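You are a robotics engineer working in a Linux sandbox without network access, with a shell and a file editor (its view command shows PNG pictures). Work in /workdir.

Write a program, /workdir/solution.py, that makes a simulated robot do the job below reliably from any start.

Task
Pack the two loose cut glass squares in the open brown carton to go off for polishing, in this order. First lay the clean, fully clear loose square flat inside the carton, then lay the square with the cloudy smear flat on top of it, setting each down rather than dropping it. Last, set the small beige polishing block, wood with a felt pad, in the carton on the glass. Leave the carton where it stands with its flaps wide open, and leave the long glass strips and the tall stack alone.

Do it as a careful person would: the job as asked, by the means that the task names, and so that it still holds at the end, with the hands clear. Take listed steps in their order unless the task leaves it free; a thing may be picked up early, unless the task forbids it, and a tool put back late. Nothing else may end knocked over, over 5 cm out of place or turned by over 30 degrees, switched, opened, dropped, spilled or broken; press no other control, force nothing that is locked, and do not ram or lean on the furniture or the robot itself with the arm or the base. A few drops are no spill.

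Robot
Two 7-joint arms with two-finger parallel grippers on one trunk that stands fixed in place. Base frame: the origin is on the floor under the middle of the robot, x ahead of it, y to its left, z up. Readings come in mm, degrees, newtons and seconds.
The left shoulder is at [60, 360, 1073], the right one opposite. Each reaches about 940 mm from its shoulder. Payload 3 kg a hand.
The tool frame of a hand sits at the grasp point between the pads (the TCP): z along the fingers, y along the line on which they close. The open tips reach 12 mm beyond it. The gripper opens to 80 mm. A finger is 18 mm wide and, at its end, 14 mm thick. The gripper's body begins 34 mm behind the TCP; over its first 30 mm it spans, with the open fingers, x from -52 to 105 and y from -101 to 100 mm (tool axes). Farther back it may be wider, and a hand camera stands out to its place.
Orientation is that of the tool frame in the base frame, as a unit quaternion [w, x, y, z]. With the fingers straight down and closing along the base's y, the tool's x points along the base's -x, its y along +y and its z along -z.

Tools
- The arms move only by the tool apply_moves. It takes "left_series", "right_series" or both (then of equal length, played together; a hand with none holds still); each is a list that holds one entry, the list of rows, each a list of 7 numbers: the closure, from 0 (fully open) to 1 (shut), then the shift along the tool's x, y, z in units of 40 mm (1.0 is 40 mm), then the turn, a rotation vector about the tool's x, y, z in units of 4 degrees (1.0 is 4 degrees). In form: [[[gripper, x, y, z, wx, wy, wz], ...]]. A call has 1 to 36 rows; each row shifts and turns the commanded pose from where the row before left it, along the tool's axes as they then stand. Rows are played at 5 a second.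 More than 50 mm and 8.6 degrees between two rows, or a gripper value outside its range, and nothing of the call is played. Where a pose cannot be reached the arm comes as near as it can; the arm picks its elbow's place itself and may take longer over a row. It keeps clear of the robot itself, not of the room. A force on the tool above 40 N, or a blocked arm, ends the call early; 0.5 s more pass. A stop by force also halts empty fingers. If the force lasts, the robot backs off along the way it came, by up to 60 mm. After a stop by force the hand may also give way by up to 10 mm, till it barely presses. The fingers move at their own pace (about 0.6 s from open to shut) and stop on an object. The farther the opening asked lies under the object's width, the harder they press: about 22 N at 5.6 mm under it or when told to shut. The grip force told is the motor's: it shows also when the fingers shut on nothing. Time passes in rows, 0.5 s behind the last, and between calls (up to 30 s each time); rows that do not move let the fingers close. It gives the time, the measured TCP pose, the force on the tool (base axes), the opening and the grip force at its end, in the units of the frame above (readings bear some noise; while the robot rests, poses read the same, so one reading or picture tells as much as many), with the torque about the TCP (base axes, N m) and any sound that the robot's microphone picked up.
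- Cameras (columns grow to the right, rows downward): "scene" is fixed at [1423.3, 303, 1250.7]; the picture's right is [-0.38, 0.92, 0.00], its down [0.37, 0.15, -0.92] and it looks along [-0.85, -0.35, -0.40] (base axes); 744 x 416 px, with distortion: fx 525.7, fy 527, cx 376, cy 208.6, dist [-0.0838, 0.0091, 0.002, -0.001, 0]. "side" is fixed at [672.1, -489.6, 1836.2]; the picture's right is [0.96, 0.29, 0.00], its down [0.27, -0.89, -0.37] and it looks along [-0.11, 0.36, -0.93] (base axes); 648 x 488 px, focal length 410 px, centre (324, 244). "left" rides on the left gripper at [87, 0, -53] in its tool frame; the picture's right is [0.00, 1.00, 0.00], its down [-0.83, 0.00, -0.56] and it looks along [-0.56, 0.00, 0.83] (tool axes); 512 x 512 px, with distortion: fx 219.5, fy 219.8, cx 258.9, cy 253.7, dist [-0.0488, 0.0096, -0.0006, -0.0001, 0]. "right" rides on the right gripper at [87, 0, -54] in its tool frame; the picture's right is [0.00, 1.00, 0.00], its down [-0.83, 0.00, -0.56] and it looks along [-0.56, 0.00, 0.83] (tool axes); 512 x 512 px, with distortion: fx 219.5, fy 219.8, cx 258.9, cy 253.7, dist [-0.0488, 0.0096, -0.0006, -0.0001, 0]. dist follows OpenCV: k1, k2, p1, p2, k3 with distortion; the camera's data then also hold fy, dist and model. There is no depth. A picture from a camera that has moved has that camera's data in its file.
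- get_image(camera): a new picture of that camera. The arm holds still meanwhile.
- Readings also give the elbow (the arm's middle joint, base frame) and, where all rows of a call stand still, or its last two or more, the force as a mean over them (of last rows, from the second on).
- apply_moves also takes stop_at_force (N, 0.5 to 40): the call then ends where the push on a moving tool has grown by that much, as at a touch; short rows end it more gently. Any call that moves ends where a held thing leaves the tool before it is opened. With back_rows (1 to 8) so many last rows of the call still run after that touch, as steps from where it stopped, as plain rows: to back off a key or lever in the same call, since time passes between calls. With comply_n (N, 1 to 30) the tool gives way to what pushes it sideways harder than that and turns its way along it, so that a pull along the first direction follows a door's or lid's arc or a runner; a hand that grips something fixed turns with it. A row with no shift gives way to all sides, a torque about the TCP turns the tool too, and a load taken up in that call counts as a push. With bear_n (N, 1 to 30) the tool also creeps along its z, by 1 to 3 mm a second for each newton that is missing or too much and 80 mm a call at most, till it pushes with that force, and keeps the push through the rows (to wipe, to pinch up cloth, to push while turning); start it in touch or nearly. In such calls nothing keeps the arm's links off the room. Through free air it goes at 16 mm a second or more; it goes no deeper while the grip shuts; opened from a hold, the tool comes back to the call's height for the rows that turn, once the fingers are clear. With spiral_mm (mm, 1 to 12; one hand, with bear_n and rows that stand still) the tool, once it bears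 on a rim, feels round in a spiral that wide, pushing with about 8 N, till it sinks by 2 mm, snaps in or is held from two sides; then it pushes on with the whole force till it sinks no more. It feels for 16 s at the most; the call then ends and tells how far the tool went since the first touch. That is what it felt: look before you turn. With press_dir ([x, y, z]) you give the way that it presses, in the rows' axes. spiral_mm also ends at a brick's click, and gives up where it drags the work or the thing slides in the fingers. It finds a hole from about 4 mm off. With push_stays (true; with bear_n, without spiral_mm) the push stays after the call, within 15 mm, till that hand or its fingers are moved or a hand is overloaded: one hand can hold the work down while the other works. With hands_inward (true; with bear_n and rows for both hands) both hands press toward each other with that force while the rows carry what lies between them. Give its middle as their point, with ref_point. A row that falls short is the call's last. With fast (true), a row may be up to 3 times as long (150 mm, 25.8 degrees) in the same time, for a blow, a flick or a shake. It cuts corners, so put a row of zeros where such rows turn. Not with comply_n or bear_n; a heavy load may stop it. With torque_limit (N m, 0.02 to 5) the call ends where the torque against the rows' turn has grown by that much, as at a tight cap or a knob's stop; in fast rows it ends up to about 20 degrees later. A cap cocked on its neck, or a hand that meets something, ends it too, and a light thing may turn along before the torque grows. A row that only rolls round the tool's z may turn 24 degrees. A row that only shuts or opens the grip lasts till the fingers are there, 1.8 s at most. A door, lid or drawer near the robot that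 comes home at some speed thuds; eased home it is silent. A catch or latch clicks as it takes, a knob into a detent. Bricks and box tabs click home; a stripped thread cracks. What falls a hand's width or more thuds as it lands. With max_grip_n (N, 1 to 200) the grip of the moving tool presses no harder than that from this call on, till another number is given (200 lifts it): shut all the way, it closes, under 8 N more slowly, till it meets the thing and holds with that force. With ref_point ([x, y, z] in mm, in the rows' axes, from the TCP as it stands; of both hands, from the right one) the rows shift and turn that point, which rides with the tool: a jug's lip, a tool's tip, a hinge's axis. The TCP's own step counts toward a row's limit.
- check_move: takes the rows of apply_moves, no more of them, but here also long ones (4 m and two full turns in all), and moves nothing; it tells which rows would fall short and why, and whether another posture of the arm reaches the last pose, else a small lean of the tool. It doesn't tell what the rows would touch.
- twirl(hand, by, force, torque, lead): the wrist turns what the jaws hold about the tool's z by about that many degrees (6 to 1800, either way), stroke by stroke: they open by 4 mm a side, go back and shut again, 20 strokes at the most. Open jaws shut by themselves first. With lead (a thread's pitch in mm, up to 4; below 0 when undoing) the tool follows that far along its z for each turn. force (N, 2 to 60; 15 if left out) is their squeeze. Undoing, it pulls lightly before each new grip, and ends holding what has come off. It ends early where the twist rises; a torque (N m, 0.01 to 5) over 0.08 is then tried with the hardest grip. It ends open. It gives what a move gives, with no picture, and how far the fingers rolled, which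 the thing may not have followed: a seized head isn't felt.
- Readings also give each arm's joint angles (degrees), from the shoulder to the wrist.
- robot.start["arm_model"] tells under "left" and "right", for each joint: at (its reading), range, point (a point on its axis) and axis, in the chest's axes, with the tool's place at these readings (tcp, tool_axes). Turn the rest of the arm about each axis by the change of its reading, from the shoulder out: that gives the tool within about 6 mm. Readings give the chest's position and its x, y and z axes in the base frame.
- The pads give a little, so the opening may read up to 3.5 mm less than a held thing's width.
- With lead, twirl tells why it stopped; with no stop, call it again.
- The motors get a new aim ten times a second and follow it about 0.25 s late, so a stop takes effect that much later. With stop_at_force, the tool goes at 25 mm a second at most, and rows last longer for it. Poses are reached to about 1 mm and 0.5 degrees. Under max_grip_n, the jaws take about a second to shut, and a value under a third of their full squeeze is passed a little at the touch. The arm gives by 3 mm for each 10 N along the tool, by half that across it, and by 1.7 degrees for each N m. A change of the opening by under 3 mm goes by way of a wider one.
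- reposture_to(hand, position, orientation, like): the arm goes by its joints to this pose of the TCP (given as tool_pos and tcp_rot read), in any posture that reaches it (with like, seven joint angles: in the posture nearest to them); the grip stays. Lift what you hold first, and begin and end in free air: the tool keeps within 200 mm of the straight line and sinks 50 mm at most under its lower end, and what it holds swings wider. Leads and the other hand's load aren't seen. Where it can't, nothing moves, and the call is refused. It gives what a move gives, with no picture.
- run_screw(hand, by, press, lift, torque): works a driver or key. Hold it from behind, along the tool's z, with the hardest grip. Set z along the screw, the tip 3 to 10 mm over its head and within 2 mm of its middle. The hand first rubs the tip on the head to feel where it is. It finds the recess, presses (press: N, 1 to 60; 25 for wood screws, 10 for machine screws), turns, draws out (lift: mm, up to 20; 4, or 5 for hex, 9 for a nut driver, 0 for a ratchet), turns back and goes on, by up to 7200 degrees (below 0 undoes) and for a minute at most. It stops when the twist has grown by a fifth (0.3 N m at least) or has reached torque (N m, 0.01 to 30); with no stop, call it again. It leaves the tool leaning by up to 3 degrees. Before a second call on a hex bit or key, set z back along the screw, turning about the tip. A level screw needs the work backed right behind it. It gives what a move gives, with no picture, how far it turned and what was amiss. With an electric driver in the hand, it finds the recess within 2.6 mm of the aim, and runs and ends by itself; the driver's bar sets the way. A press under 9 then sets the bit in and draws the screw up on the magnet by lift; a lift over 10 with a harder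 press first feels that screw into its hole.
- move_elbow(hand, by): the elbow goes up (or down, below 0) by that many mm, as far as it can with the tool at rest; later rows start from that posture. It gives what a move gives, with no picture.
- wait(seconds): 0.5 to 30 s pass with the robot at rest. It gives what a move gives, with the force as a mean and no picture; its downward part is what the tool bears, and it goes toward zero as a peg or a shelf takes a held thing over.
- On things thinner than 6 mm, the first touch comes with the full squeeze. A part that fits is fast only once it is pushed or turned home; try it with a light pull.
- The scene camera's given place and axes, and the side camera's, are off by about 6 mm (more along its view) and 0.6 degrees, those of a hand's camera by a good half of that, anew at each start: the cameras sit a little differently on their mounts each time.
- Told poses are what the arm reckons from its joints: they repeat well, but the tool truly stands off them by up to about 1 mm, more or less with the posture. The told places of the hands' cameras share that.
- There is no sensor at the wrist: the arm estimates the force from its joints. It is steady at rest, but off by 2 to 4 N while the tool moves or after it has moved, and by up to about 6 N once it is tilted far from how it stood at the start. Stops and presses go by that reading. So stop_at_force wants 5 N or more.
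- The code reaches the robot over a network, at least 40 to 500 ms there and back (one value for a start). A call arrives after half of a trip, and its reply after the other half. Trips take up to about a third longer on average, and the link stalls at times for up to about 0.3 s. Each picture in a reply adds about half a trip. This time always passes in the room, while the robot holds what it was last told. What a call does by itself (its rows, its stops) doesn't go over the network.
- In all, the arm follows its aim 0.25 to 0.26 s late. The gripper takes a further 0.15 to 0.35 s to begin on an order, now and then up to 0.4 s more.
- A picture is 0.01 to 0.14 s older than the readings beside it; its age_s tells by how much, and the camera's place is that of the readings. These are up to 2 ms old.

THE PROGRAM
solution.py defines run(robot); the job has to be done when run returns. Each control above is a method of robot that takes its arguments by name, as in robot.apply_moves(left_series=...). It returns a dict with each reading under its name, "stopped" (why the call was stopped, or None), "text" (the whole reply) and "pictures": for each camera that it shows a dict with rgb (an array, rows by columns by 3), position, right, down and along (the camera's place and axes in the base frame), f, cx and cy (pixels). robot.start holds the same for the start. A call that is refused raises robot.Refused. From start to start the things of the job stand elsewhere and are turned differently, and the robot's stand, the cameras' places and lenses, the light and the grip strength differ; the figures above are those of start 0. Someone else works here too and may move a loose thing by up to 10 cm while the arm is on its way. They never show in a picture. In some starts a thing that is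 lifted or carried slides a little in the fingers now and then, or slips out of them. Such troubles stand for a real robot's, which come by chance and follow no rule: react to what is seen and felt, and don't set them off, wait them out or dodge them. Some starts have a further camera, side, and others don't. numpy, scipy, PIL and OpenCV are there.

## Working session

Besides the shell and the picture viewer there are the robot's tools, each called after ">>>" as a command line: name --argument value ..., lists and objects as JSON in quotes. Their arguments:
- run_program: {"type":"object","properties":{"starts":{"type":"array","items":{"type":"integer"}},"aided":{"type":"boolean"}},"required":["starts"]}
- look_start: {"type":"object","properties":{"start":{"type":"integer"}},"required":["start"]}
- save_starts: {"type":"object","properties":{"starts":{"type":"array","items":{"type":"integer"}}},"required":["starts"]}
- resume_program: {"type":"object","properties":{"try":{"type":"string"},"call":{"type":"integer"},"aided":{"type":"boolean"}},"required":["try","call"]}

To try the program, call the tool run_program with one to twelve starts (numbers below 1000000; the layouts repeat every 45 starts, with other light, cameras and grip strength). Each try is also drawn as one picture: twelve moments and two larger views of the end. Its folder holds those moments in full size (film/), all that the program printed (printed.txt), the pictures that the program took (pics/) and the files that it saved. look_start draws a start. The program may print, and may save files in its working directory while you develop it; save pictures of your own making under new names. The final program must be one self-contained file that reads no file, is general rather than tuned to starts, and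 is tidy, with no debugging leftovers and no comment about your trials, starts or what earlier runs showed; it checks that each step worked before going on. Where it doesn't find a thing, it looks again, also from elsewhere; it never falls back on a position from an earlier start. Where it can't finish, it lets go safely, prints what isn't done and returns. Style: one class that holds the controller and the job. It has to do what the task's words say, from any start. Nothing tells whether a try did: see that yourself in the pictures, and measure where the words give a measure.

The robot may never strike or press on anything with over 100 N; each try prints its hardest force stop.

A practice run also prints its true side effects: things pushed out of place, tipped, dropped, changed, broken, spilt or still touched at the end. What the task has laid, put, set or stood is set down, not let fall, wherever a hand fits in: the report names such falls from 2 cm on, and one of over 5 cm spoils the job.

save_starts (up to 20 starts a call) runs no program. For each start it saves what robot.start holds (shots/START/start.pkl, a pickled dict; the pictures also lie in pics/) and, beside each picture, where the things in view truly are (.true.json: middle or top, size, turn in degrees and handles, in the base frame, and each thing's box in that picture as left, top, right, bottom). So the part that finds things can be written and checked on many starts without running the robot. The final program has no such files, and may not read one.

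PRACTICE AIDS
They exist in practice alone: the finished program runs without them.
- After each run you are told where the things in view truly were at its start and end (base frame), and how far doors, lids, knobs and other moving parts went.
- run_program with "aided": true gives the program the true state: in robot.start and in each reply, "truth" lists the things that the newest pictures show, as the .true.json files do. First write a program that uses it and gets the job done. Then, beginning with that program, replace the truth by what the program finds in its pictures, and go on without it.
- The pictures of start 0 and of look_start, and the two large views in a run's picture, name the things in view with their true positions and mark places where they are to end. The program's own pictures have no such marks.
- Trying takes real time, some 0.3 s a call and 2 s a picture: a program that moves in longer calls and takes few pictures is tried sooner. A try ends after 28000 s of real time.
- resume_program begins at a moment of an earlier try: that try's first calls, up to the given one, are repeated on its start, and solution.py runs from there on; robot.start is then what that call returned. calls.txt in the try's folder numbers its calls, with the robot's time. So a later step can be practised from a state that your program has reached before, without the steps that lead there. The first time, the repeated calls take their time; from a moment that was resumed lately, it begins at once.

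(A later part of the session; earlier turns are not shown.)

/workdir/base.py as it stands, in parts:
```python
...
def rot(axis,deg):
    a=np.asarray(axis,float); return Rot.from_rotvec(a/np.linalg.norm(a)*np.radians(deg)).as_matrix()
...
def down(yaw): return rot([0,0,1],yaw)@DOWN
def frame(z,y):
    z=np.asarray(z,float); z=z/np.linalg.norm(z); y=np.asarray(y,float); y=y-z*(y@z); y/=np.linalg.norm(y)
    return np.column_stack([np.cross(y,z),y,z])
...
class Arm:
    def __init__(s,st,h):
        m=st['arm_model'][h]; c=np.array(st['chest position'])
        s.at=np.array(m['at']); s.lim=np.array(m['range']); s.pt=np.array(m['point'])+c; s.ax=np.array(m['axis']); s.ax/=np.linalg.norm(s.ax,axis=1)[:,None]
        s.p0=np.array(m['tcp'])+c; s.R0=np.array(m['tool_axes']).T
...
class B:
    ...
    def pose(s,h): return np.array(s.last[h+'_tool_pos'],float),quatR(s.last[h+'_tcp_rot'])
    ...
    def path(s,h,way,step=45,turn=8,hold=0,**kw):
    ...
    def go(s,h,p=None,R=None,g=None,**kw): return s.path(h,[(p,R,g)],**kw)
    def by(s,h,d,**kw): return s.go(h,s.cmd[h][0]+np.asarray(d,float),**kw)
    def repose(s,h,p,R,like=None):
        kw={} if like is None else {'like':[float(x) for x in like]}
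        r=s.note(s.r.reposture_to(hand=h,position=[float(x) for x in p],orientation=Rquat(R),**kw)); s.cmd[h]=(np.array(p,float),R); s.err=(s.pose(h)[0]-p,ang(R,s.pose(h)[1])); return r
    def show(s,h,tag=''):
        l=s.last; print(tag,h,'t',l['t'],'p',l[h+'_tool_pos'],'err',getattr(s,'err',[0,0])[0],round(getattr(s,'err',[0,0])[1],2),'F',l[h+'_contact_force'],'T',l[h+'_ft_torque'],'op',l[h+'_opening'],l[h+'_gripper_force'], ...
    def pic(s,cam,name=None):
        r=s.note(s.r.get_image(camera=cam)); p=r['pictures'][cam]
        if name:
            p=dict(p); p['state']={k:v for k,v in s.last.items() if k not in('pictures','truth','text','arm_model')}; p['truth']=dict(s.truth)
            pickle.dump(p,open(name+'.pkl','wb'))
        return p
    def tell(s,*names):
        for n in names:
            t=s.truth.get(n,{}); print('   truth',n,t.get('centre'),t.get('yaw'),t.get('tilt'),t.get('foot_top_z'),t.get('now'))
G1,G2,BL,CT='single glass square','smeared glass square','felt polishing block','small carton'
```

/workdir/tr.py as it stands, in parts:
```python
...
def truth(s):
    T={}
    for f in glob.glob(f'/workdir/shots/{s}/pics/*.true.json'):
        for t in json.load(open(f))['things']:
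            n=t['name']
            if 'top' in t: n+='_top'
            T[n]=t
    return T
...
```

View /workdir/v/a.png

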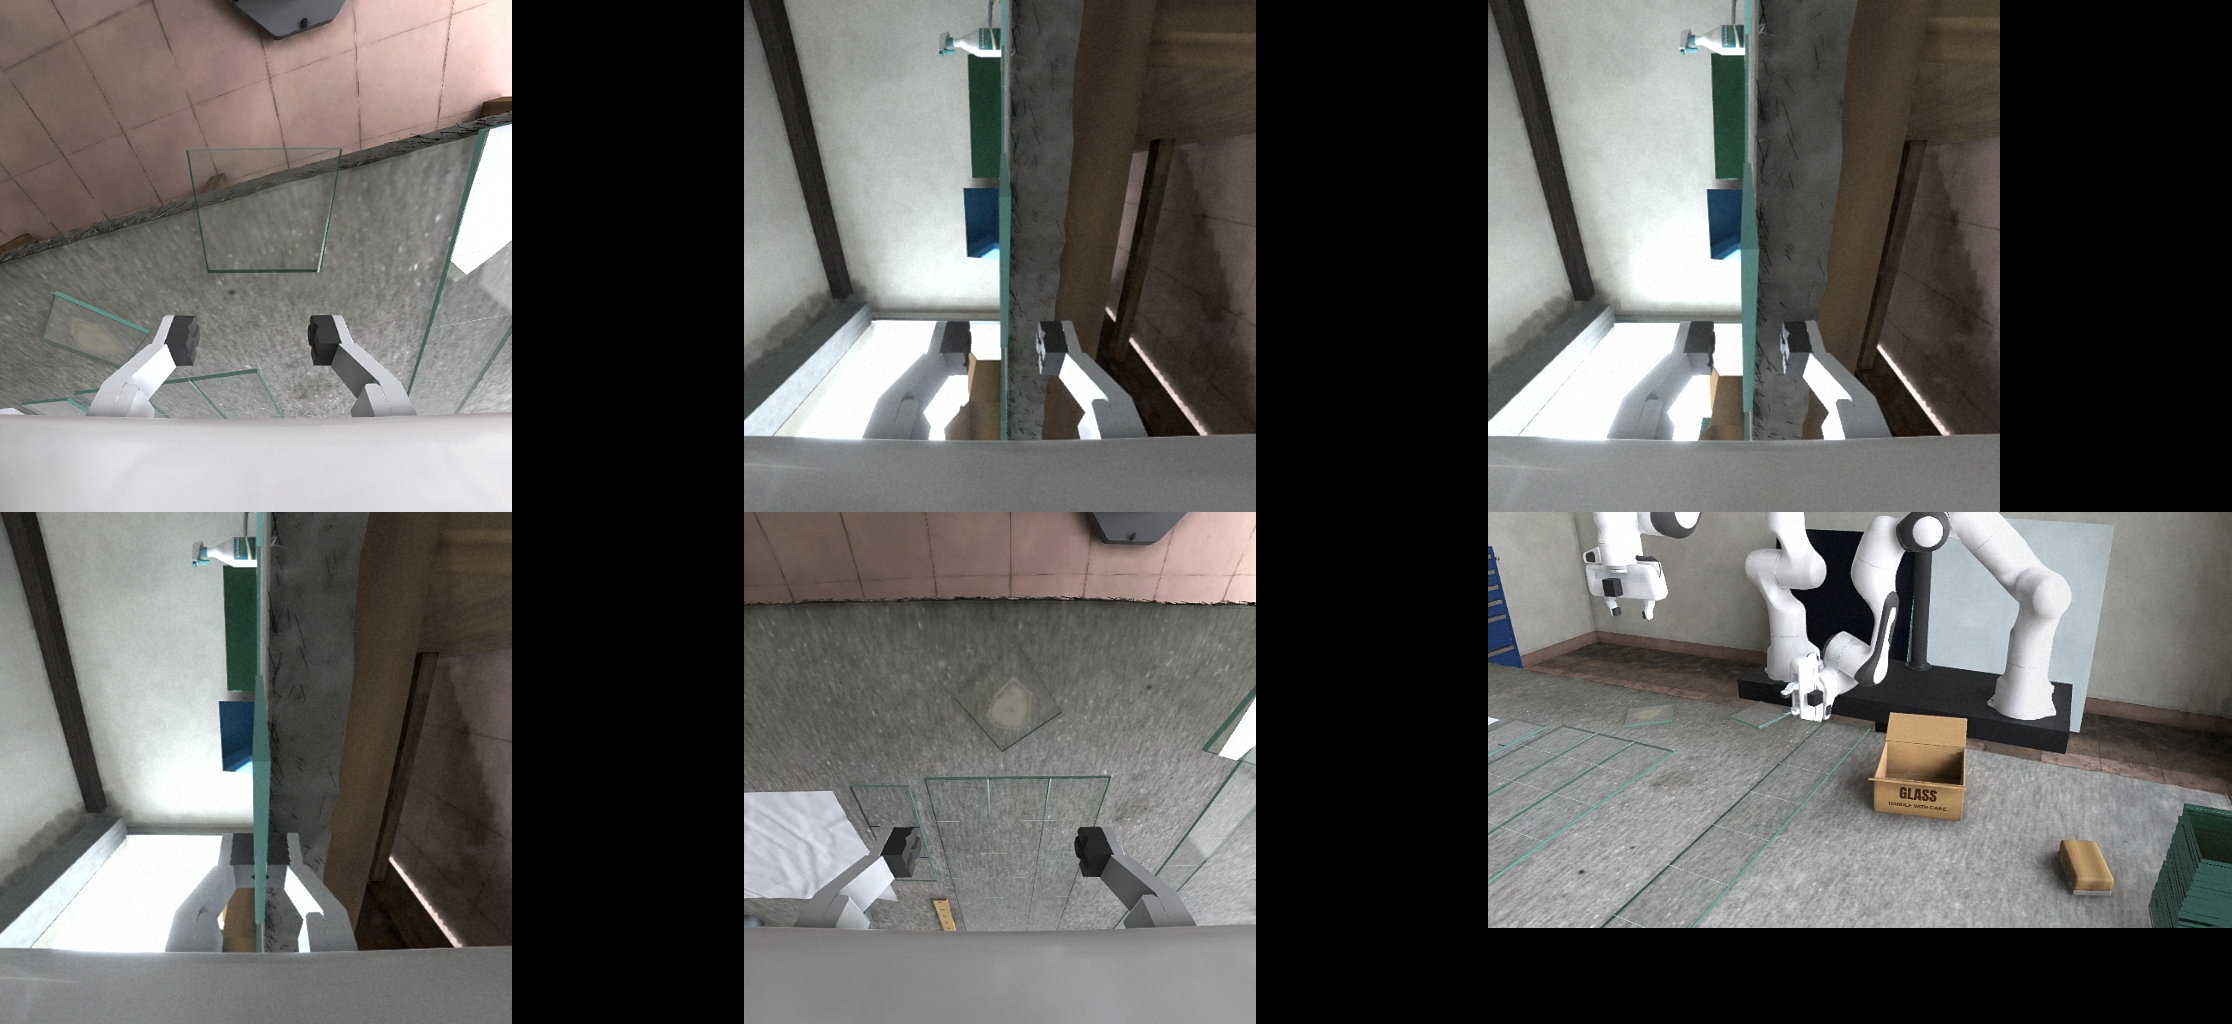

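```bash
cd /workdir; cat > e3.py <<'E'
def run(robot):
    b=B(robot); h='left'
    c=np.array([664,236,804.]); yaw=101
    W=np.array([0,0,1.]); u=-(rot(W,yaw)@[1,0,0]); v=np.cross(W,u)
    def P(a,bb,w): return c+a*u+bb*v+w*W
    def hand(th):
        t=np.radians(th); return frame(-np.sin(t)*u-np.cos(t)*W, np.cos(t)*u-np.sin(t)*W)
    A=Arm(robot.start,h) if 'arm_model' in robot.start else None
    print(list(robot.start))
    a0=75; R=hand(90-a0); 
    foot=P(-70+4+4,0,0.65)
    p=foot-R[:,2]*106
    b.by(h,[0,0,120]); b.show(h)
    b.repose(h,p+[0,0,140]+15*u,R,[10,10,0,110,0,60,0]); b.show(h,'above'); b.pic('side'); b.tell(G1)
    b.go(h,p+[0,0,8]+15*u,R,step=20); b.show(h,'in')
    b.go(h,p+[0,0,3],R,step=4); b.show(h,'wall'); b.pic('side'); b.tell(G1,CT)
    b.go(h,p+[0,0,-5],R,step=1,stop_at_force=5); b.show(h,'floor'); b.pic('side'); b.tell(G1,CT)
    def at(al,th,g,zc):
        a=np.radians(al); R=hand(th)
        C=P(-70+5*np.sin(a)+109*np.cos(a),0,109*np.sin(a))
        return C-R[:,1]*g/2-R[:,2]*zc,R,1-g/80
    b.go(h,g=1-12/80,hold=3); b.show(h,'open'); b.pic('side'); b.tell(G1,CT)
    plan=[(70,14,16,-1),(60,11,24,1),(50,8,34,2),(40,5,46,3),(32,2,56,4),(25,0,64,4),(20,0,70,4),(17,0,70,6)]
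    for x in plan:
        b.path(h,[at(*x)],step=4,turn=2,hold=1); b.show(h,str(x)); b.pic('side'); b.tell(G1,CT)
    b.pic('left')
    for i in range(6):
        b.by(h,u*1.0,hold=1); b.show(h,'out'); b.pic('side'); b.tell(G1,CT)
    b.by(h,[0,0,120],step=15); b.pic('left'); b.tell(G1,CT)
E
cat base.py e3.py > solution.py
```

```text
(no output)
```

>>> resume_program --try "004_start8" --call 27 --aided true

```text
start 8: the program ran to its end; ended at 97 s after 41 calls; force stops 0; side effects: none; picture: runs/005_start8/film.png
truly, at the start (base frame, mm): single glass square middle [581.0, -121.0, 802.0], turned 83.0 degrees; small carton top [664.0, 236.0, 804.0], turned 101.0 degrees; smeared glass square middle [573.0, -466.0, 802.0], turned 127.0 degrees; felt polishing block middle [779.0, 520.0, 815.0], turned -164.0 degrees; carton back flap middle [569.0, 218.0, 886.0], turned to 150.0 degrees (shut 0.0, open 150.0); first square of the left glass strip middle [756.0, -338.0, 802.0], turned -90.0 degrees; small carton middle [664.0, 236.0, 835.0], turned 101.0 degrees; carton front flap middle [759.0, 254.0, 886.0], turned to 150.0 degrees (shut 0.0, open 150.0); first square of the middle glass strip middle [756.0, -448.0, 802.0], turned -90.0 degrees; second square of the left glass strip middle [865.0, -338.0, 802.0], turned -90.0 degrees; second square of the single glass strip middle [611.0, 1.0, 802.0], turned -91.0 degrees; third square of the single glass strip middle [720.0, -1.0, 802.0], turned -91.0 degrees; first square of the single glass strip middle [502.0, 3.0, 802.0], turned -91.0 degrees; second square of the middle glass strip middle [865.0, -447.0, 802.0], turned -90.0 degrees; fourth square of the single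 glass strip middle [829.0, -2.0, 802.0], turned -91.0 degrees
truly, at the end (base frame, mm): single glass square middle [661.0, 255.0, 806.0], turned -169.0 degrees; small carton top [663.0, 240.0, 804.0], turned 101.0 degrees; smeared glass square middle [573.0, -466.0, 802.0], turned 127.0 degrees; felt polishing block middle [779.0, 520.0, 815.0], turned -164.0 degrees; carton back flap middle [569.0, 222.0, 886.0], turned to 150.0 degrees (shut 0.0, open 150.0); carton front flap middle [758.0, 259.0, 886.0], turned to 150.0 degrees (shut 0.0, open 150.0); small carton middle [663.0, 240.0, 835.0], turned 101.0 degrees; second square of the single glass strip middle [611.0, 1.0, 802.0], turned -91.0 degrees; third square of the single glass strip middle [720.0, -1.0, 802.0], turned -91.0 degrees; first square of the middle glass strip middle [756.0, -448.0, 802.0], turned -90.0 degrees; first square of the single glass strip middle [502.0, 3.0, 802.0], turned -91.0 degrees; first square of the right glass strip middle [757.0, -558.0, 802.0], turned -90.0 degrees; fourth square of the single glass strip middle [829.0, -2.0, 802.0], turned -91.0 degrees; first square of the left glass strip middle [756.0, -338.0, 802.0], turned -90.0 degrees; fifth square of the single glass strip middle [938.0, -4.0, 802.0], turned -91.0 degrees; second square of the middle glass strip middle [865.0, -447.0, 802.0], turned -90.0 degrees
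truly, parts that move: carton back flap turns from 0 (shut) to 150 (open) degrees: 150 at the start, 150 to 150 on the way, 150 at the end; carton front flap turns from 0 (shut) to 150 (open) degrees: 150 at the start, 150 to 150 on the way, 150 at the end
small carton [663.0, 240.0, 835.0] 101.0 0 [800.0, 870.0] None
(17, 0, 70, 6) left t 81.4 p [663.9, 235.4, 841.9] err [-0.23  0.09  0.03] 0.41 F [-0.7, -0.2, 1.1] T [0.07, -0.12, 0.06] op 69.8 0.1 q [-52.3, 81.4, 81.8, 106.2, -83.6, 79.8, -116.1]
   truth single glass square [661.0, 255.0, 806.0] -169.0 0 [804.0, 809.0] None
   truth small carton [663.0, 240.0, 835.0] 101.0 0 [800.0, 870.0] None
out left t 83.9 p [664.3, 234.2, 842.0] err [-0.02 -0.13  0.13] 0.41 F [-1.5, 0.3, 0.9] T [0.0, -0.15, 0.03] op 69.8 0.0 q [-52.2, 81.4, 81.8, 106.1, -83.6, 79.8, -116.1]
   truth single glass square [661.0, 255.0, 806.0] -169.0 0 [804.0, 809.0] None
   truth small carton [663.0, 240.0, 835.0] 101.0 0 [800.0, 870.0] None
out left t 85.7 p [664.8, 233.4, 842.0] err [0.28 0.05 0.13] 0.41 F [-1.7, 0.4, 0.4] T [-0.1, -0.2, -0.02] op 69.8 0.0 q [-52.0, 81.4, 81.8, 106.0, -83.5, 79.8, -116.0]
   truth single glass square [661.0, 255.0, 806.0] -169.0 0 [804.0, 809.0] None
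   truth small carton [663.0, 240.0, 835.0] 101.0 0 [800.0, 870.0] None
out left t 87.6 p [664.1, 232.4, 841.9] err [-0.61  0.03  0.03] 0.41 F [-1.3, 0.9, -0.3] T [-0.11, -0.14, -0.02] op 69.8 0.1 q [-51.9, 81.4, 81.8, 106.1, -83.5, 79.7, -115.9]
   truth single glass square [661.0, 255.0, 806.0] -169.0 0 [804.0, 809.0] None
   truth small carton [663.0, 240.0, 835.0] 101.0 0 [800.0, 870.0] None
out left t 89.5 p [664.3, 231.5, 841.9] err [-0.6   0.11  0.03] 0.41 F [-1.6, 0.7, -0.6] T [-0.1, -0.13, 0.04] op 69.8 0.2 q [-51.8, 81.4, 81.7, 106.0, -83.5, 79.7, -115.9]
   truth single glass square [661.0, 255.0, 806.0] -169.0 0 [804.0, 809.0] None
   truth small carton [663.0, 240.0, 835.0] 101.0 0 [800.0, 870.0] None
out left t 91.3 p [664.6, 230.3, 841.9] err [-0.49 -0.11  0.03] 0.41 F [-1.7, 0.2, -0.8] T [-0.12, -0.17, 0.01] op 69.8 0.1 q [-51.6, 81.4, 81.7, 105.8, -83.5, 79.7, -115.8]
   truth single glass square [661.0, 255.0, 806.0] -169.0 0 [804.0, 809.0] None
   truth small carton [663.0, 240.0, 835.0] 101.0 0 [800.0, 870.0] None
out left t 93.2 p [664.9, 229.4, 841.8] err [-0.38 -0.02 -0.07] 0.41 F [-1.5, 0.6, -0.7] T [-0.09, -0.12, -0.06] op 69.8 0.2 q [-51.4, 81.4, 81.7, 105.7, -83.5, 79.7, -115.8]
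   truth single glass square [661.0, 255.0, 806.0] -169.0 0 [804.0, 809.0] None
   truth small carton [663.0, 240.0, 835.0] 101.0 0 [800.0, 870.0] None
   truth single glass square [661.0, 255.0, 806.0] -169.0 0 [804.0, 809.0] None
   truth small carton [663.0, 240.0, 835.0] 101.0 0 [800.0, 870.0] None
```

```bash
cd /workdir; head -40 runs/005_start8/printed.txt | cut -c1-220
```

```text
['stopped', 'text', 't', 'left_tool_pos', 'left_tcp_rot', 'left_contact_force', 'left_ft_torque', 'left_opening', 'left_gripper_force', 'left_joint angles', 'left_elbow', 'right_tool_pos', 'right_tcp_rot', 'right_contact
 left t 47.7 p [484.4, -201.4, 1052.4] err [0. 0. 0.] 0.09 F [1.4, -1.7, -2.8] T [-0.45, -0.31, -0.02] op 4.7 31.6 q [60.6, 20.5, 2.1, 115.0, -123.2, 62.2, -126.3]
above left t 52.4 p [659.7, 255.6, 1046.8] err [-0.57  0.39 -0.24] 0.18 F [-1.2, -0.9, -1.4] T [0.04, -0.28, 0.06] op 4.7 31.5 q [-44.2, 80.2, 106.5, 95.3, -85.6, 118.8, -117.8]
   truth single glass square [658.0, 268.0, 997.0] -169.0 75 [944.0, 1051.0] None
in left t 55.2 p [659.7, 254.5, 915.5] err [-0.57 -0.71  0.46] 0.27 F [-0.7, -0.1, -1.0] T [0.04, -0.15, 0.02] op 4.7 32.3 q [-48.0, 81.8, 92.3, 102.6, -88.0, 104.1, -115.2]
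wall left t 56.9 p [657.6, 269.7, 909.7] err [ 0.2  -0.23 -0.34] 0.18 F [-1.0, -0.9, -0.8] T [0.08, -0.27, 0.05] op 4.7 31.7 q [-50.1, 81.8, 91.7, 104.0, -88.2, 103.3, -115.9]
   truth single glass square [655.0, 283.0, 860.0] -169.0 75 [806.0, 913.0] None
   truth small carton [664.0, 236.0, 835.0] 101.0 0 [800.0, 870.0] None
   STOP stopped in row 6 (left hand): the force on the tool changed by as much as was asked; the commanded pose now lies on the row's line, as far along as the tool got
floor left t 59.6 p [657.7, 269.4, 907.0] err [ 0.3  -0.53  4.96] 0.32 F [-0.7, -0.5, 1.4] T [0.04, -0.31, 0.05] op 4.7 32.3 q [-50.1, 81.7, 91.3, 104.1, -88.4, 102.9, -115.8]
   truth single glass square [656.0, 283.0, 857.0] -169.0 75 [804.0, 911.0] None
   truth small carton [664.0, 236.0, 835.0] 101.0 0 [800.0, 870.0] None
open left t 62.3 p [657.4, 269.6, 906.9] err [-0.3  0.2 -0.1] 0.11 F [-1.0, -1.0, 0.8] T [0.05, -0.13, 0.06] op 11.9 0.1 q [-50.2, 81.7, 91.3, 104.2, -88.3, 102.9, -115.8]
   truth single glass square [656.0, 281.0, 857.0] -169.0 73 [804.0, 910.0] None
   truth small carton [664.0, 236.0, 835.0] 101.0 0 [800.0, 870.0] None
(70, 14, 16, -1) left t 64.7 p [656.8, 271.9, 907.2] err [-0.33  0.54 -0.19] 0.51 F [-1.1, 0.0, 0.1] T [0.07, -0.16, 0.05] op 15.8 0.3 q [-51.1, 82.2, 91.7, 104.4, -87.7, 102.3, -115.9]
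   truth single glass square [656.0, 282.0, 857.0] -169.0 73 [804.0, 910.0] None
   truth small carton [664.0, 236.0, 835.0] 101.0 0 [800.0, 870.0] None
(60, 11, 24, 1) left t 67.1 p [659.3, 258.6, 901.5] err [-0.36  0.26 -0.17] 0.3 F [-1.4, 0.2, 0.5] T [-0.01, -0.23, 0.04] op 23.8 0.3 q [-50.8, 80.4, 89.6, 104.5, -85.5, 97.2, -115.3]
   truth single glass square [657.0, 273.0, 854.0] -169.0 63 [804.0, 904.0] None
   truth small carton [664.0, 236.0, 835.0] 101.0 0 [800.0, 870.0] None
(50, 8, 34, 2) left t 69.6 p [661.7, 248.6, 891.4] err [ 0.12  0.17 -0.45] 0.5 F [-2.1, 0.5, 0.0] T [-0.06, -0.24, -0.04] op 33.8 0.5 q [-50.8, 82.1, 89.2, 104.5, -85.5, 94.6, -115.4]
   truth single glass square [659.0, 268.0, 848.0] -169.0 51 [804.0, 892.0] None
   truth small carton [664.0, 236.0, 835.0] 101.0 0 [800.0, 870.0] None
(40, 5, 46, 3) left t 72.1 p [662.2, 241.3, 878.9] err [-0.67 -0.53 -0.16] 0.3 F [-1.5, 0.7, 1.7] T [-0.19, -0.18, 0.06] op 46.1 0.4 q [-51.5, 80.9, 86.6, 105.4, -84.0, 88.8, -115.4]
   truth single glass square [659.0, 265.0, 838.0] -169.0 36 [804.0, 872.0] None
   truth small carton [664.0, 240.0, 835.0] 101.0 0 [800.0, 870.0] None
(32, 2, 56, 4) left t 74.5 p [662.9, 238.8, 867.0] err [-0.57  0.09  0.26] 0.3 F [-2.0, 1.4, 1.4] T [-0.1, -0.24, 0.03] op 56.2 0.0 q [-52.4, 82.5, 85.8, 106.1, -84.6, 85.9, -115.7]
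   truth single glass square [661.0, 255.0, 806.0] -169.0 0 [804.0, 809.0] None
   truth small carton [663.0, 240.0, 835.0] 101.0 0 [800.0, 870.0] None
(25, 0, 64, 4) left t 77.1 p [663.4, 237.3, 854.2] err [-0.39  0.22  0.13] 0.41 F [-0.8, 0.7, 0.4] T [-0.03, -0.19, 0.05] op 64.1 0.0 q [-52.9, 81.0, 83.1, 106.6, -82.9, 80.8, -116.3]
   truth single glass square [661.0, 255.0, 806.0] -169.0 0 [804.0, 809.0] None
   truth small carton [663.0, 240.0, 835.0] 101.0 0 [800.0, 870.0] None
(20, 0, 70, 4) left t 79.3 p [663.6, 236.7, 845.5] err [-0.24 -0.15  0.22] 0.41 F [-1.7, 0.1, 1.2] T [-0.02, -0.34, -0.02] op 69.8 0.0 q [-52.6, 81.3, 82.2, 106.4, -83.4, 80.1, -116.2]
   truth single glass square [661.0, 255.0, 806.0] -169.0 0 [804.0, 809.0] None
   truth small carton [663.0, 240.0, 835.0] 101.0 0 [800.0, 870.0] None
(17, 0, 70, 6) left t 81.4 p [663.9, 235.4, 841.9] err [-0.23  0.09  0.03] 0.41 F [-0.7, -0.2, 1.1] T [0.07, -0.12, 0.06] op 69.8 0.1 q [-52.3, 81.4, 81.8, 106.2, -83.6, 79.8, -116.1]
   truth single glass square [661.0, 255.0, 806.0] -169.0 0 [804.0, 809.0] None
   truth small carton [663.0, 240.0, 835.0] 101.0 0 [800.0, 870.0] None
out left t 83.9 p [664.3, 234.2, 842.0] err [-0.02 -0.13  0.13] 0.41 F [-1.5, 0.3, 0.9] T [0.0, -0.15, 0.03] op 69.8 0.0 q [-52.2, 81.4, 81.8, 106.1, -83.6, 79.8, -116.1]
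```

View /workdir/runs/005_start8/film.png

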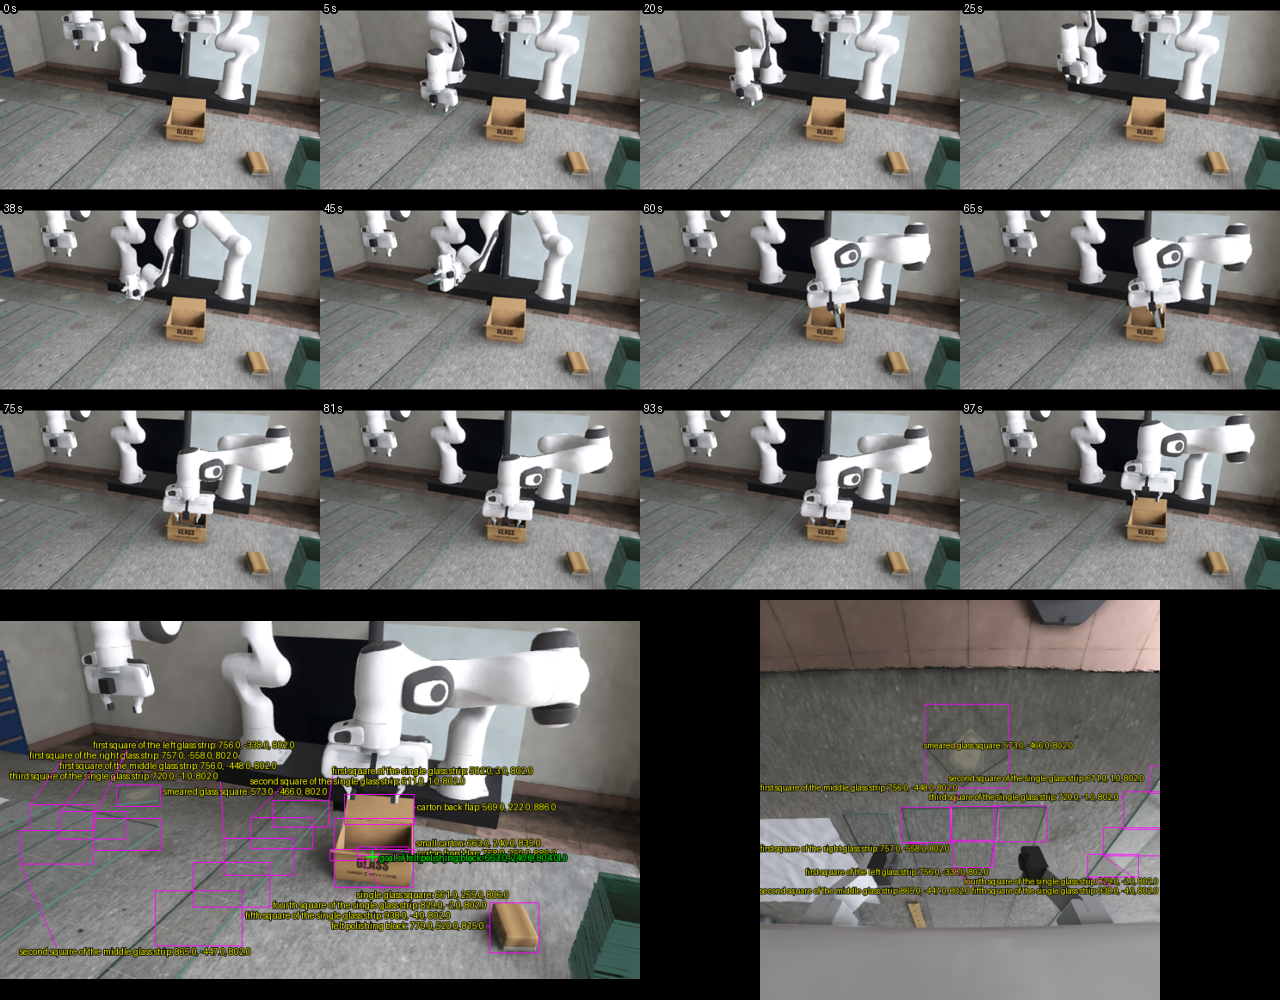

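```bash
cd /workdir; cat > e3.py <<'E'
TH=0
def run(robot):
    b=B(robot); h='left'
    c=np.array([664,236,804.]); yaw=101
    W=np.array([0,0,1.]); u=-(rot(W,yaw)@[1,0,0]); v=np.cross(W,u)
    def P(a,bb,w): return c+a*u+bb*v+w*W
    def hand(th):
        t=np.radians(th); return frame(-np.sin(t)*u-np.cos(t)*W, np.cos(t)*u-np.sin(t)*W)
    def st(tag):
        g=b.truth[G1]; k=b.truth[CT]; p,R=b.pose(h)
        print(tag,'tcp',np.array([(p-c)@u,(p-c)@v,p[2]-804]),'glass u %.1f'%((g['centre']-c)@u),'tilt',g['tilt'],g['foot_top_z'],'carton u %.1f'%((k['centre']-c)@u),k['yaw'],b.last[h+'_opening'])
    b.pic('side')
    a0=75; R=hand(90-a0); 
    foot=P(-70+2.5+0.5,0,0.65)
    p=foot-R[:,2]*106
    b.go(h,p+[0,0,2],R,step=4); st('wall')
    b.go(h,p+[0,0,-5],R,step=1,stop_at_force=5); st('floor')
    def at(al,th,g,zc):
        a=np.radians(al); R=hand(th)
        C=P(-70+5*np.sin(a)+109*np.cos(a),0,109*np.sin(a))
        return C-R[:,1]*g/2-R[:,2]*zc,R,1-g/80
    b.go(h,g=1-60/80,hold=3); st('open')
    for al in [58,52,46,42,38,34,30,27,24,21,18,16]:
        th=max(TH,15-(58-al)) ; q=at(al,th,60,0)
        t=np.radians(th); Cw=109*np.sin(np.radians(al)); hh=75-(q[0]+q[1][:,1]*30-c)@u
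        depth=(66-Cw)*np.cos(t)+hh*np.sin(t)
        zc=max(0,depth+3-34)
        if zc>11: break
        b.path(h,[at(al,th,60,zc)],step=3,turn=2); st('al %d zc %.1f'%(al,zc))
    b.pic('left')
    R=b.cmd[h][1]
    for i in range(8):
        b.by(h,-R[:,2]*2); st('out')
    b.by(h,[0,0,120],step=15); st('end')
E
cat base.py e3.py > solution.py; head -8 runs/005_start8/calls.txt; grep -n . runs/005_start8/calls.txt | sed -n 26,36p
```

```text
1 2.1 s apply_moves
2 5.5 s apply_moves
3 7.4 s apply_moves
4 10.8 s apply_moves
5 11.2 s get_image
6 15.3 s apply_moves
7 15.7 s get_image
8 19.8 s apply_moves
26:26 45.5 s get_image
27:27 46.0 s get_image
28:28 47.7 s apply_moves
29:29 52.4 s reposture_to
30:30 52.7 s get_image
31:31 55.2 s apply_moves
32:32 56.9 s apply_moves
33:33 57.3 s get_image
34:34 59.6 s apply_moves
35:35 60.0 s get_image
36:36 62.3 s apply_moves
```

>>> resume_program --try "005_start8" --call 31 --aided true

```text
start 8: the program ran to its end; ended at 91 s after 26 calls; force stops 0; side effects: none; picture: runs/006_start8/film.png
truly, at the start (base frame, mm): single glass square middle [581.0, -121.0, 802.0], turned 83.0 degrees; small carton top [664.0, 236.0, 804.0], turned 101.0 degrees; smeared glass square middle [573.0, -466.0, 802.0], turned 127.0 degrees; felt polishing block middle [779.0, 520.0, 815.0], turned -164.0 degrees; carton back flap middle [569.0, 218.0, 886.0], turned to 150.0 degrees (shut 0.0, open 150.0); first square of the left glass strip middle [756.0, -338.0, 802.0], turned -90.0 degrees; small carton middle [664.0, 236.0, 835.0], turned 101.0 degrees; carton front flap middle [759.0, 254.0, 886.0], turned to 150.0 degrees (shut 0.0, open 150.0); first square of the middle glass strip middle [756.0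, -448.0, 802.0], turned -90.0 degrees; second square of the left glass strip middle [865.0, -338.0, 802.0], turned -90.0 degrees; second square of the single glass strip middle [611.0, 1.0, 802.0], turned -91.0 degrees; third square of the single glass strip middle [720.0, -1.0, 802.0], turned -91.0 degrees; first square of the single glass strip middle [502.0, 3.0, 802.0], turned -91.0 degrees; second square of the middle glass strip middle [865.0, -447.0, 802.0], turned -90.0 degrees; fourth square of the single glass strip middle [829.0, -2.0, 802.0], turned -91.0 degrees
truly, at the end (base frame, mm): single glass square middle [660.0, 256.0, 806.0], turned -169.0 degrees; smeared glass square middle [573.0, -466.0, 802.0], turned 127.0 degrees; felt polishing block middle [779.0, 520.0, 815.0], turned -164.0 degrees; carton back flap middle [568.0, 224.0, 886.0], turned to 150.0 degrees (shut 0.0, open 150.0); carton front flap middle [758.0, 259.0, 886.0], turned to 150.0 degrees (shut 0.0, open 150.0); small carton middle [663.0, 241.0, 835.0], turned 101.0 degrees; second square of the single glass strip middle [611.0, 1.0, 802.0], turned -91.0 degrees; third square of the single glass strip middle [720.0, -1.0, 802.0], turned -91.0 degrees; first square of the middle glass strip middle [756.0, -448.0, 802.0], turned -90.0 degrees; first square of the right glass strip middle [757.0, -558.0, 802.0], turned -90.0 degrees; first square of the single glass strip middle [502.0, 3.0, 802.0], turned -91.0 degrees; fourth square of the single glass strip middle [829.0, -2.0, 802.0], turned -91.0 degrees; first square of the left glass strip middle [756.0, -338.0, 802.0], turned -90.0 degrees; second square of the middle glass strip middle [865.0, -447.0, 802.0], turned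 -90.0 degrees; first square of the short glass strip middle [774.0, -701.0, 802.0], turned -91.0 degrees; fifth square of the single glass strip middle [938.0, -4.0, 802.0], turned -91.0 degrees
truly, parts that move: carton back flap turns from 0 (shut) to 150 (open) degrees: 150 at the start, 150 to 150 on the way, 150 at the end; carton front flap turns from 0 (shut) to 150 (open) degrees: 150 at the start, 150 to 150 on the way, 150 at the end
wall tcp [-40.87   0.41 105.1 ] glass u -53.9 tilt 75 [805.0, 913.0] carton u 0.0 101.0 4.7
   STOP stopped in row 6 (left hand): the force on the tool changed by as much as was asked; the commanded pose now lies on the row's line, as far along as the tool got
floor tcp [-40.5    0.23 103.5 ] glass u -53.9 tilt 75 [804.0, 911.0] carton u 0.0 101.0 4.7
open tcp [-40.48   0.33 103.4 ] glass u -40.8 tilt 60 [804.0, 901.0] carton u 0.0 101.0 60.5
al 58 zc 0.0 tcp [-36.65  -0.41  99.8 ] glass u -39.6 tilt 57 [804.0, 898.0] carton u 0.0 101.0 60.5
al 52 zc 0.0 tcp [-27.99   0.14  90.4 ] glass u -34.7 tilt 51 [804.0, 891.0] carton u 0.0 101.0 60.5
al 46 zc 0.0 tcp [-20.43  -0.31  79.8 ] glass u -31.6 tilt 44 [804.0, 883.0] carton u -1.2 101.0 60.5
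al 42 zc 0.0 tcp [-15.84  -0.28  72.5 ] glass u -29.6 tilt 38 [804.0, 876.0] carton u -2.2 101.0 60.5
al 38 zc 0.0 tcp [-11.32  -0.04  66.5 ] glass u -28.4 tilt 32 [804.0, 866.0] carton u -4.1 101.0 60.5
al 34 zc 0.0 tcp [-6.64 -0.64 60.5 ] glass u -20.4 tilt 0 [804.0, 809.0] carton u -5.1 101.0 60.5
al 30 zc 0.0 tcp [-2.8  -0.27 54.4 ] glass u -20.4 tilt 0 [804.0, 809.0] carton u -5.1 101.0 60.5
al 27 zc 0.0 tcp [-1.49 -0.83 49.  ] glass u -20.4 tilt 0 [804.0, 809.0] carton u -5.1 101.0 60.5
al 24 zc 0.0 tcp [ 1.79 -0.25 43.8 ] glass u -20.4 tilt 0 [804.0, 809.0] carton u -5.1 101.0 60.5
al 21 zc 0.0 tcp [ 3.42 -0.77 39.1 ] glass u -20.4 tilt 0 [804.0, 809.0] carton u -5.1 101.0 60.5
al 18 zc 1.3 tcp [ 4.46 -0.66 34.8 ] glass u -20.4 tilt 0 [804.0, 809.0] carton u -5.1 101.0 60.5
al 16 zc 5.0 tcp [ 5.4  -0.54 35.  ] glass u -20.4 tilt 0 [804.0, 809.0] carton u -5.1 101.0 60.5
out tcp [ 5.51 -0.46 37.1 ] glass u -20.4 tilt 0 [804.0, 809.0] carton u -5.1 101.0 60.5
out tcp [ 5.89 -0.63 38.6 ] glass u -20.4 tilt 0 [804.0, 809.0] carton u -5.1 101.0 60.5
out tcp [ 5.57 -0.68 40.9 ] glass u -20.4 tilt 0 [804.0, 809.0] carton u -5.1 101.0 60.5
out tcp [ 5.69 -0.6  42.7 ] glass u -20.4 tilt 0 [804.0, 809.0] carton u -5.1 101.0 60.5
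out tcp [ 5.59 -0.58 44.7 ] glass u -20.4 tilt 0 [804.0, 809.0] carton u -5.1 101.0 60.5
out tcp [ 5.48 -0.66 46.9 ] glass u -20.4 tilt 0 [804.0, 809.0] carton u -5.1 101.0 60.5
out tcp [ 5.48 -0.66 48.8 ] glass u -20.4 tilt 0 [804.0, 809.0] carton u -5.1 101.0 60.5
out tcp [ 5.59 -0.58 51.  ] glass u -20.4 tilt 0 [804.0, 809.0] carton u -5.1 101.0 60.5
end tcp [  5.55  -0.77 171.1 ] glass u -20.4 tilt 0 [804.0, 809.0] carton u -5.1 101.0 60.5
```

```bash
cd /workdir; cat $(ls -d runs/* | tail -1)/printed.txt | cut -c1-200
```

```text
wall tcp [-40.87   0.41 105.1 ] glass u -53.9 tilt 75 [805.0, 913.0] carton u 0.0 101.0 4.7
   STOP stopped in row 6 (left hand): the force on the tool changed by as much as was asked; the commanded pose now lies on the row's line, as far along as the tool got
floor tcp [-40.5    0.23 103.5 ] glass u -53.9 tilt 75 [804.0, 911.0] carton u 0.0 101.0 4.7
open tcp [-40.48   0.33 103.4 ] glass u -40.8 tilt 60 [804.0, 901.0] carton u 0.0 101.0 60.5
al 58 zc 0.0 tcp [-36.65  -0.41  99.8 ] glass u -39.6 tilt 57 [804.0, 898.0] carton u 0.0 101.0 60.5
al 52 zc 0.0 tcp [-27.99   0.14  90.4 ] glass u -34.7 tilt 51 [804.0, 891.0] carton u 0.0 101.0 60.5
al 46 zc 0.0 tcp [-20.43  -0.31  79.8 ] glass u -31.6 tilt 44 [804.0, 883.0] carton u -1.2 101.0 60.5
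al 42 zc 0.0 tcp [-15.84  -0.28  72.5 ] glass u -29.6 tilt 38 [804.0, 876.0] carton u -2.2 101.0 60.5
al 38 zc 0.0 tcp [-11.32  -0.04  66.5 ] glass u -28.4 tilt 32 [804.0, 866.0] carton u -4.1 101.0 60.5
al 34 zc 0.0 tcp [-6.64 -0.64 60.5 ] glass u -20.4 tilt 0 [804.0, 809.0] carton u -5.1 101.0 60.5
al 30 zc 0.0 tcp [-2.8  -0.27 54.4 ] glass u -20.4 tilt 0 [804.0, 809.0] carton u -5.1 101.0 60.5
al 27 zc 0.0 tcp [-1.49 -0.83 49.  ] glass u -20.4 tilt 0 [804.0, 809.0] carton u -5.1 101.0 60.5
al 24 zc 0.0 tcp [ 1.79 -0.25 43.8 ] glass u -20.4 tilt 0 [804.0, 809.0] carton u -5.1 101.0 60.5
al 21 zc 0.0 tcp [ 3.42 -0.77 39.1 ] glass u -20.4 tilt 0 [804.0, 809.0] carton u -5.1 101.0 60.5
al 18 zc 1.3 tcp [ 4.46 -0.66 34.8 ] glass u -20.4 tilt 0 [804.0, 809.0] carton u -5.1 101.0 60.5
al 16 zc 5.0 tcp [ 5.4  -0.54 35.  ] glass u -20.4 tilt 0 [804.0, 809.0] carton u -5.1 101.0 60.5
out tcp [ 5.51 -0.46 37.1 ] glass u -20.4 tilt 0 [804.0, 809.0] carton u -5.1 101.0 60.5
out tcp [ 5.89 -0.63 38.6 ] glass u -20.4 tilt 0 [804.0, 809.0] carton u -5.1 101.0 60.5
out tcp [ 5.57 -0.68 40.9 ] glass u -20.4 tilt 0 [804.0, 809.0] carton u -5.1 101.0 60.5
out tcp [ 5.69 -0.6  42.7 ] glass u -20.4 tilt 0 [804.0, 809.0] carton u -5.1 101.0 60.5
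out tcp [ 5.59 -0.58 44.7 ] glass u -20.4 tilt 0 [804.0, 809.0] carton u -5.1 101.0 60.5
out tcp [ 5.48 -0.66 46.9 ] glass u -20.4 tilt 0 [804.0, 809.0] carton u -5.1 101.0 60.5
out tcp [ 5.48 -0.66 48.8 ] glass u -20.4 tilt 0 [804.0, 809.0] carton u -5.1 101.0 60.5
out tcp [ 5.59 -0.58 51.  ] glass u -20.4 tilt 0 [804.0, 809.0] carton u -5.1 101.0 60.5
end tcp [  5.55  -0.77 171.1 ] glass u -20.4 tilt 0 [804.0, 809.0] carton u -5.1 101.0 60.5
```

```bash
cd /workdir; sed -i 's/^TH=0/TH=30/; s/th=max(TH,15-(58-al))/th=min(TH,15+(58-al)*1.5)/' e3.py; cat base.py e3.py > solution.py
```

```text
(no output)
```

>>> resume_program --try "005_start8" --call 31 --aided true

```text
start 8: the program ran to its end; ended at 87 s after 23 calls; force stops 0; side effects: none; picture: runs/007_start8/film.png
truly, at the start (base frame, mm): single glass square middle [581.0, -121.0, 802.0], turned 83.0 degrees; small carton top [664.0, 236.0, 804.0], turned 101.0 degrees; smeared glass square middle [573.0, -466.0, 802.0], turned 127.0 degrees; felt polishing block middle [779.0, 520.0, 815.0], turned -164.0 degrees; carton back flap middle [569.0, 218.0, 886.0], turned to 150.0 degrees (shut 0.0, open 150.0); first square of the left glass strip middle [756.0, -338.0, 802.0], turned -90.0 degrees; small carton middle [664.0, 236.0, 835.0], turned 101.0 degrees; carton front flap middle [759.0, 254.0, 886.0], turned to 150.0 degrees (shut 0.0, open 150.0); first square of the middle glass strip middle [756.0, -448.0, 802.0], turned -90.0 degrees; second square of the left glass strip middle [865.0, -338.0, 802.0], turned -90.0 degrees; second square of the single glass strip middle [611.0, 1.0, 802.0], turned -91.0 degrees; third square of the single glass strip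 middle [720.0, -1.0, 802.0], turned -91.0 degrees; first square of the single glass strip middle [502.0, 3.0, 802.0], turned -91.0 degrees; second square of the middle glass strip middle [865.0, -447.0, 802.0], turned -90.0 degrees; fourth square of the single glass strip middle [829.0, -2.0, 802.0], turned -91.0 degrees
truly, at the end (base frame, mm): single glass square middle [661.0, 249.0, 806.0], turned -169.0 degrees; small carton top [664.0, 234.0, 804.0], turned 101.0 degrees; smeared glass square middle [573.0, -466.0, 802.0], turned 127.0 degrees; felt polishing block middle [779.0, 520.0, 815.0], turned -164.0 degrees; carton front flap middle [759.0, 251.0, 886.0], turned to 150.0 degrees (shut 0.0, open 150.0); carton back flap middle [570.0, 216.0, 886.0], turned to 150.0 degrees (shut 0.0, open 150.0); small carton middle [664.0, 234.0, 835.0], turned 101.0 degrees; second square of the single glass strip middle [611.0, 1.0, 802.0], turned -91.0 degrees; third square of the single glass strip middle [720.0, -1.0, 802.0], turned -91.0 degrees; first square of the middle glass strip middle [756.0, -448.0, 802.0], turned -90.0 degrees; first square of the right glass strip middle [757.0, -558.0, 802.0], turned -90.0 degrees; first square of the single glass strip middle [502.0, 3.0, 802.0], turned -91.0 degrees; fourth square of the single glass strip middle [829.0, -2.0, 802.0], turned -91.0 degrees; first square of the left glass strip middle [756.0, -338.0, 802.0], turned -90.0 degrees; second square of the middle glass strip middle [865.0, -447.0, 802.0], turned -90.0 degrees; first square of the short glass strip middle [774.0, -701.0, 802.0], turned -91.0 degrees
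truly, parts that move: carton back flap turns from 0 (shut) to 150 (open) degrees: 150 at the start, 150 to 150 on the way, 150 at the end; carton front flap turns from 0 (shut) to 150 (open) degrees: 150 at the start, 150 to 150 on the way, 150 at the end
wall tcp [-40.87   0.41 105.1 ] glass u -53.9 tilt 75 [805.0, 913.0] carton u 0.0 101.0 4.7
   STOP stopped in row 6 (left hand): the force on the tool changed by as much as was asked; the commanded pose now lies on the row's line, as far along as the tool got
floor tcp [-40.5    0.23 103.5 ] glass u -53.9 tilt 75 [804.0, 911.0] carton u 0.0 101.0 4.7
open tcp [-40.48   0.33 103.4 ] glass u -40.8 tilt 60 [804.0, 901.0] carton u 0.0 101.0 60.5
al 58 zc 0.0 tcp [-36.65  -0.41  99.8 ] glass u -39.6 tilt 57 [804.0, 898.0] carton u 0.0 101.0 60.5
al 52 zc 0.0 tcp [-26.14  -0.32  98.2 ] glass u -35.5 tilt 51 [804.0, 892.0] carton u 0.0 101.0 60.5
al 46 zc 0.0 tcp [-16.41  -0.07  93.6 ] glass u -31.6 tilt 45 [804.0, 885.0] carton u 0.0 101.0 60.5
al 42 zc 0.0 tcp [-10.65  -0.78  87.4 ] glass u -28.4 tilt 40 [804.0, 878.0] carton u 0.0 101.0 60.5
al 38 zc 0.0 tcp [-7.08 -0.25 82.2 ] glass u -26.5 tilt 37 [804.0, 873.0] carton u 0.0 101.0 60.5
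al 34 zc 0.0 tcp [-2.43 -0.44 75.5 ] glass u -24.5 tilt 32 [804.0, 867.0] carton u -1.0 101.0 60.5
al 30 zc 3.0 tcp [ 2.65 -0.52 71.5 ] glass u -23.3 tilt 28 [804.0, 860.0] carton u -1.0 101.0 60.5
al 27 zc 6.1 tcp [ 7.05 -0.96 70.  ] glass u -22.4 tilt 25 [804.0, 855.0] carton u -1.0 101.0 60.5
al 24 zc 9.5 tcp [ 9.98 -0.   68.5 ] glass u -20.2 tilt 24 [804.0, 853.0] carton u 1.2 101.0 59.8
out tcp [11.62 -1.04 69.2 ] glass u -18.4 tilt 24 [804.0, 853.0] carton u 2.0 101.0 60.5
out tcp [12.77 -0.85 71.1 ] glass u -13.3 tilt 0 [804.0, 809.0] carton u 2.0 101.0 60.5
out tcp [13.54 -0.59 72.3 ] glass u -13.3 tilt 0 [804.0, 809.0] carton u 2.0 101.0 60.5
out tcp [14.4  -0.35 74.2 ] glass u -13.3 tilt 0 [804.0, 809.0] carton u 2.0 101.0 60.5
out tcp [15.5  -0.47 76.4 ] glass u -13.3 tilt 0 [804.0, 809.0] carton u 2.0 101.0 60.5
out tcp [16.34 -0.32 77.6 ] glass u -13.3 tilt 0 [804.0, 809.0] carton u 2.0 101.0 60.5
out tcp [17.81 -1.12 79.9 ] glass u -13.3 tilt 0 [804.0, 809.0] carton u 2.0 101.0 60.5
out tcp [18.73 -0.59 81.7 ] glass u -13.3 tilt 0 [804.0, 809.0] carton u 2.0 101.0 60.5
end tcp [ 18.2    0.33 201.9 ] glass u -13.3 tilt 0 [804.0, 809.0] carton u 2.0 101.0 60.5
```

```bash
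cd /workdir; cat > e4.py <<'E'
def run(robot):
    b=B(robot); h='right'; y=-150; xe=550
    def touch(d,dist):
        r=b.by(h,np.array(d,float)*dist,step=1,stop_at_force=5); p,R=b.pose(h); return p,R,r['stopped']
    b.go('left',[500,350,1100],down(0))
    b.go(h,[600,y,825],down(90),1); p,R,s=touch([0,0,-1],20); print('tip',p,R[:,2]); zt=p[2]-12
    b.by(h,[0,0,20]); 
    b.go(h,[xe-35,y,830])
    for d in (5,12,17,22,27,32,37,42):
        b.go(h,[xe-33,y,zt+12-d],down(90),step=10); p,R,s=touch([1,0,0],30); print('outer depth',d,p,R[:,2],bool(s)); b.by(h,[-8,0,0])
    b.go(h,[xe-35,y,830],step=10)
    b.go(h,[xe-80,y,830],down(0))
    for d in (5,20,35,42):
        b.go(h,[xe-20,y,zt+12-d+20],down(0),step=20); b.go(h,[xe-20,y,zt+12-d],down(0),step=10); p,R,s=touch([1,0,0],20); print('side depth',d,p,R[:,2],bool(s)); b.by(h,[-8,0,0])
    b.by(h,[0,0,80])
    # inner face against the table's top edge, hand rolled
    t=np.radians(45); R=frame([np.sin(t),0,-np.cos(t)],[np.cos(t),0,np.sin(t)])
    R=R if R[1,0]*down(-90)[1,0]>0 else R@rot([0,0,1],180)
    n=np.array([-np.cos(t),0,-np.sin(t)]); E=np.array([xe,y,zt])
    b.go(h,E-n*33-R[:,2]*8+[0,0,60],R,0)
    for zc in (8,2,-4,-8,-12,-16,-20):
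        b.go(h,E-n*33-R[:,2]*zc,R,step=10); p,Q,s=touch(-n,25); print('inner z',zc,Q.T@(E-p),bool(s)); b.by(h,n*8)
    b.go(h,E-n*33-R[:,2]*8,R,step=10); b.by(h,[0,0,80])
    for name,R in (('palm end 60',rot([0,1,0],-60)@down(-90)),('box 55',rot([1,0,0],55)@down(-90)),('cam 45',rot([1,0,0],-45)@down(-90)),('cam 55',rot([1,0,0],-55)@down(-90))):
        b.go(h,[660,y,900],R,1); b.by(h,[0,0,-30]); r=b.by(h,[0,0,-65],step=2,stop_at_force=5); p,Q=b.pose(h); print(name,p[2]-zt,Q.T@[0,0,-1],bool(r['stopped'])); b.by(h,[0,0,50])
E
cat base.py e4.py > solution.py
```

```text
(no output)
```

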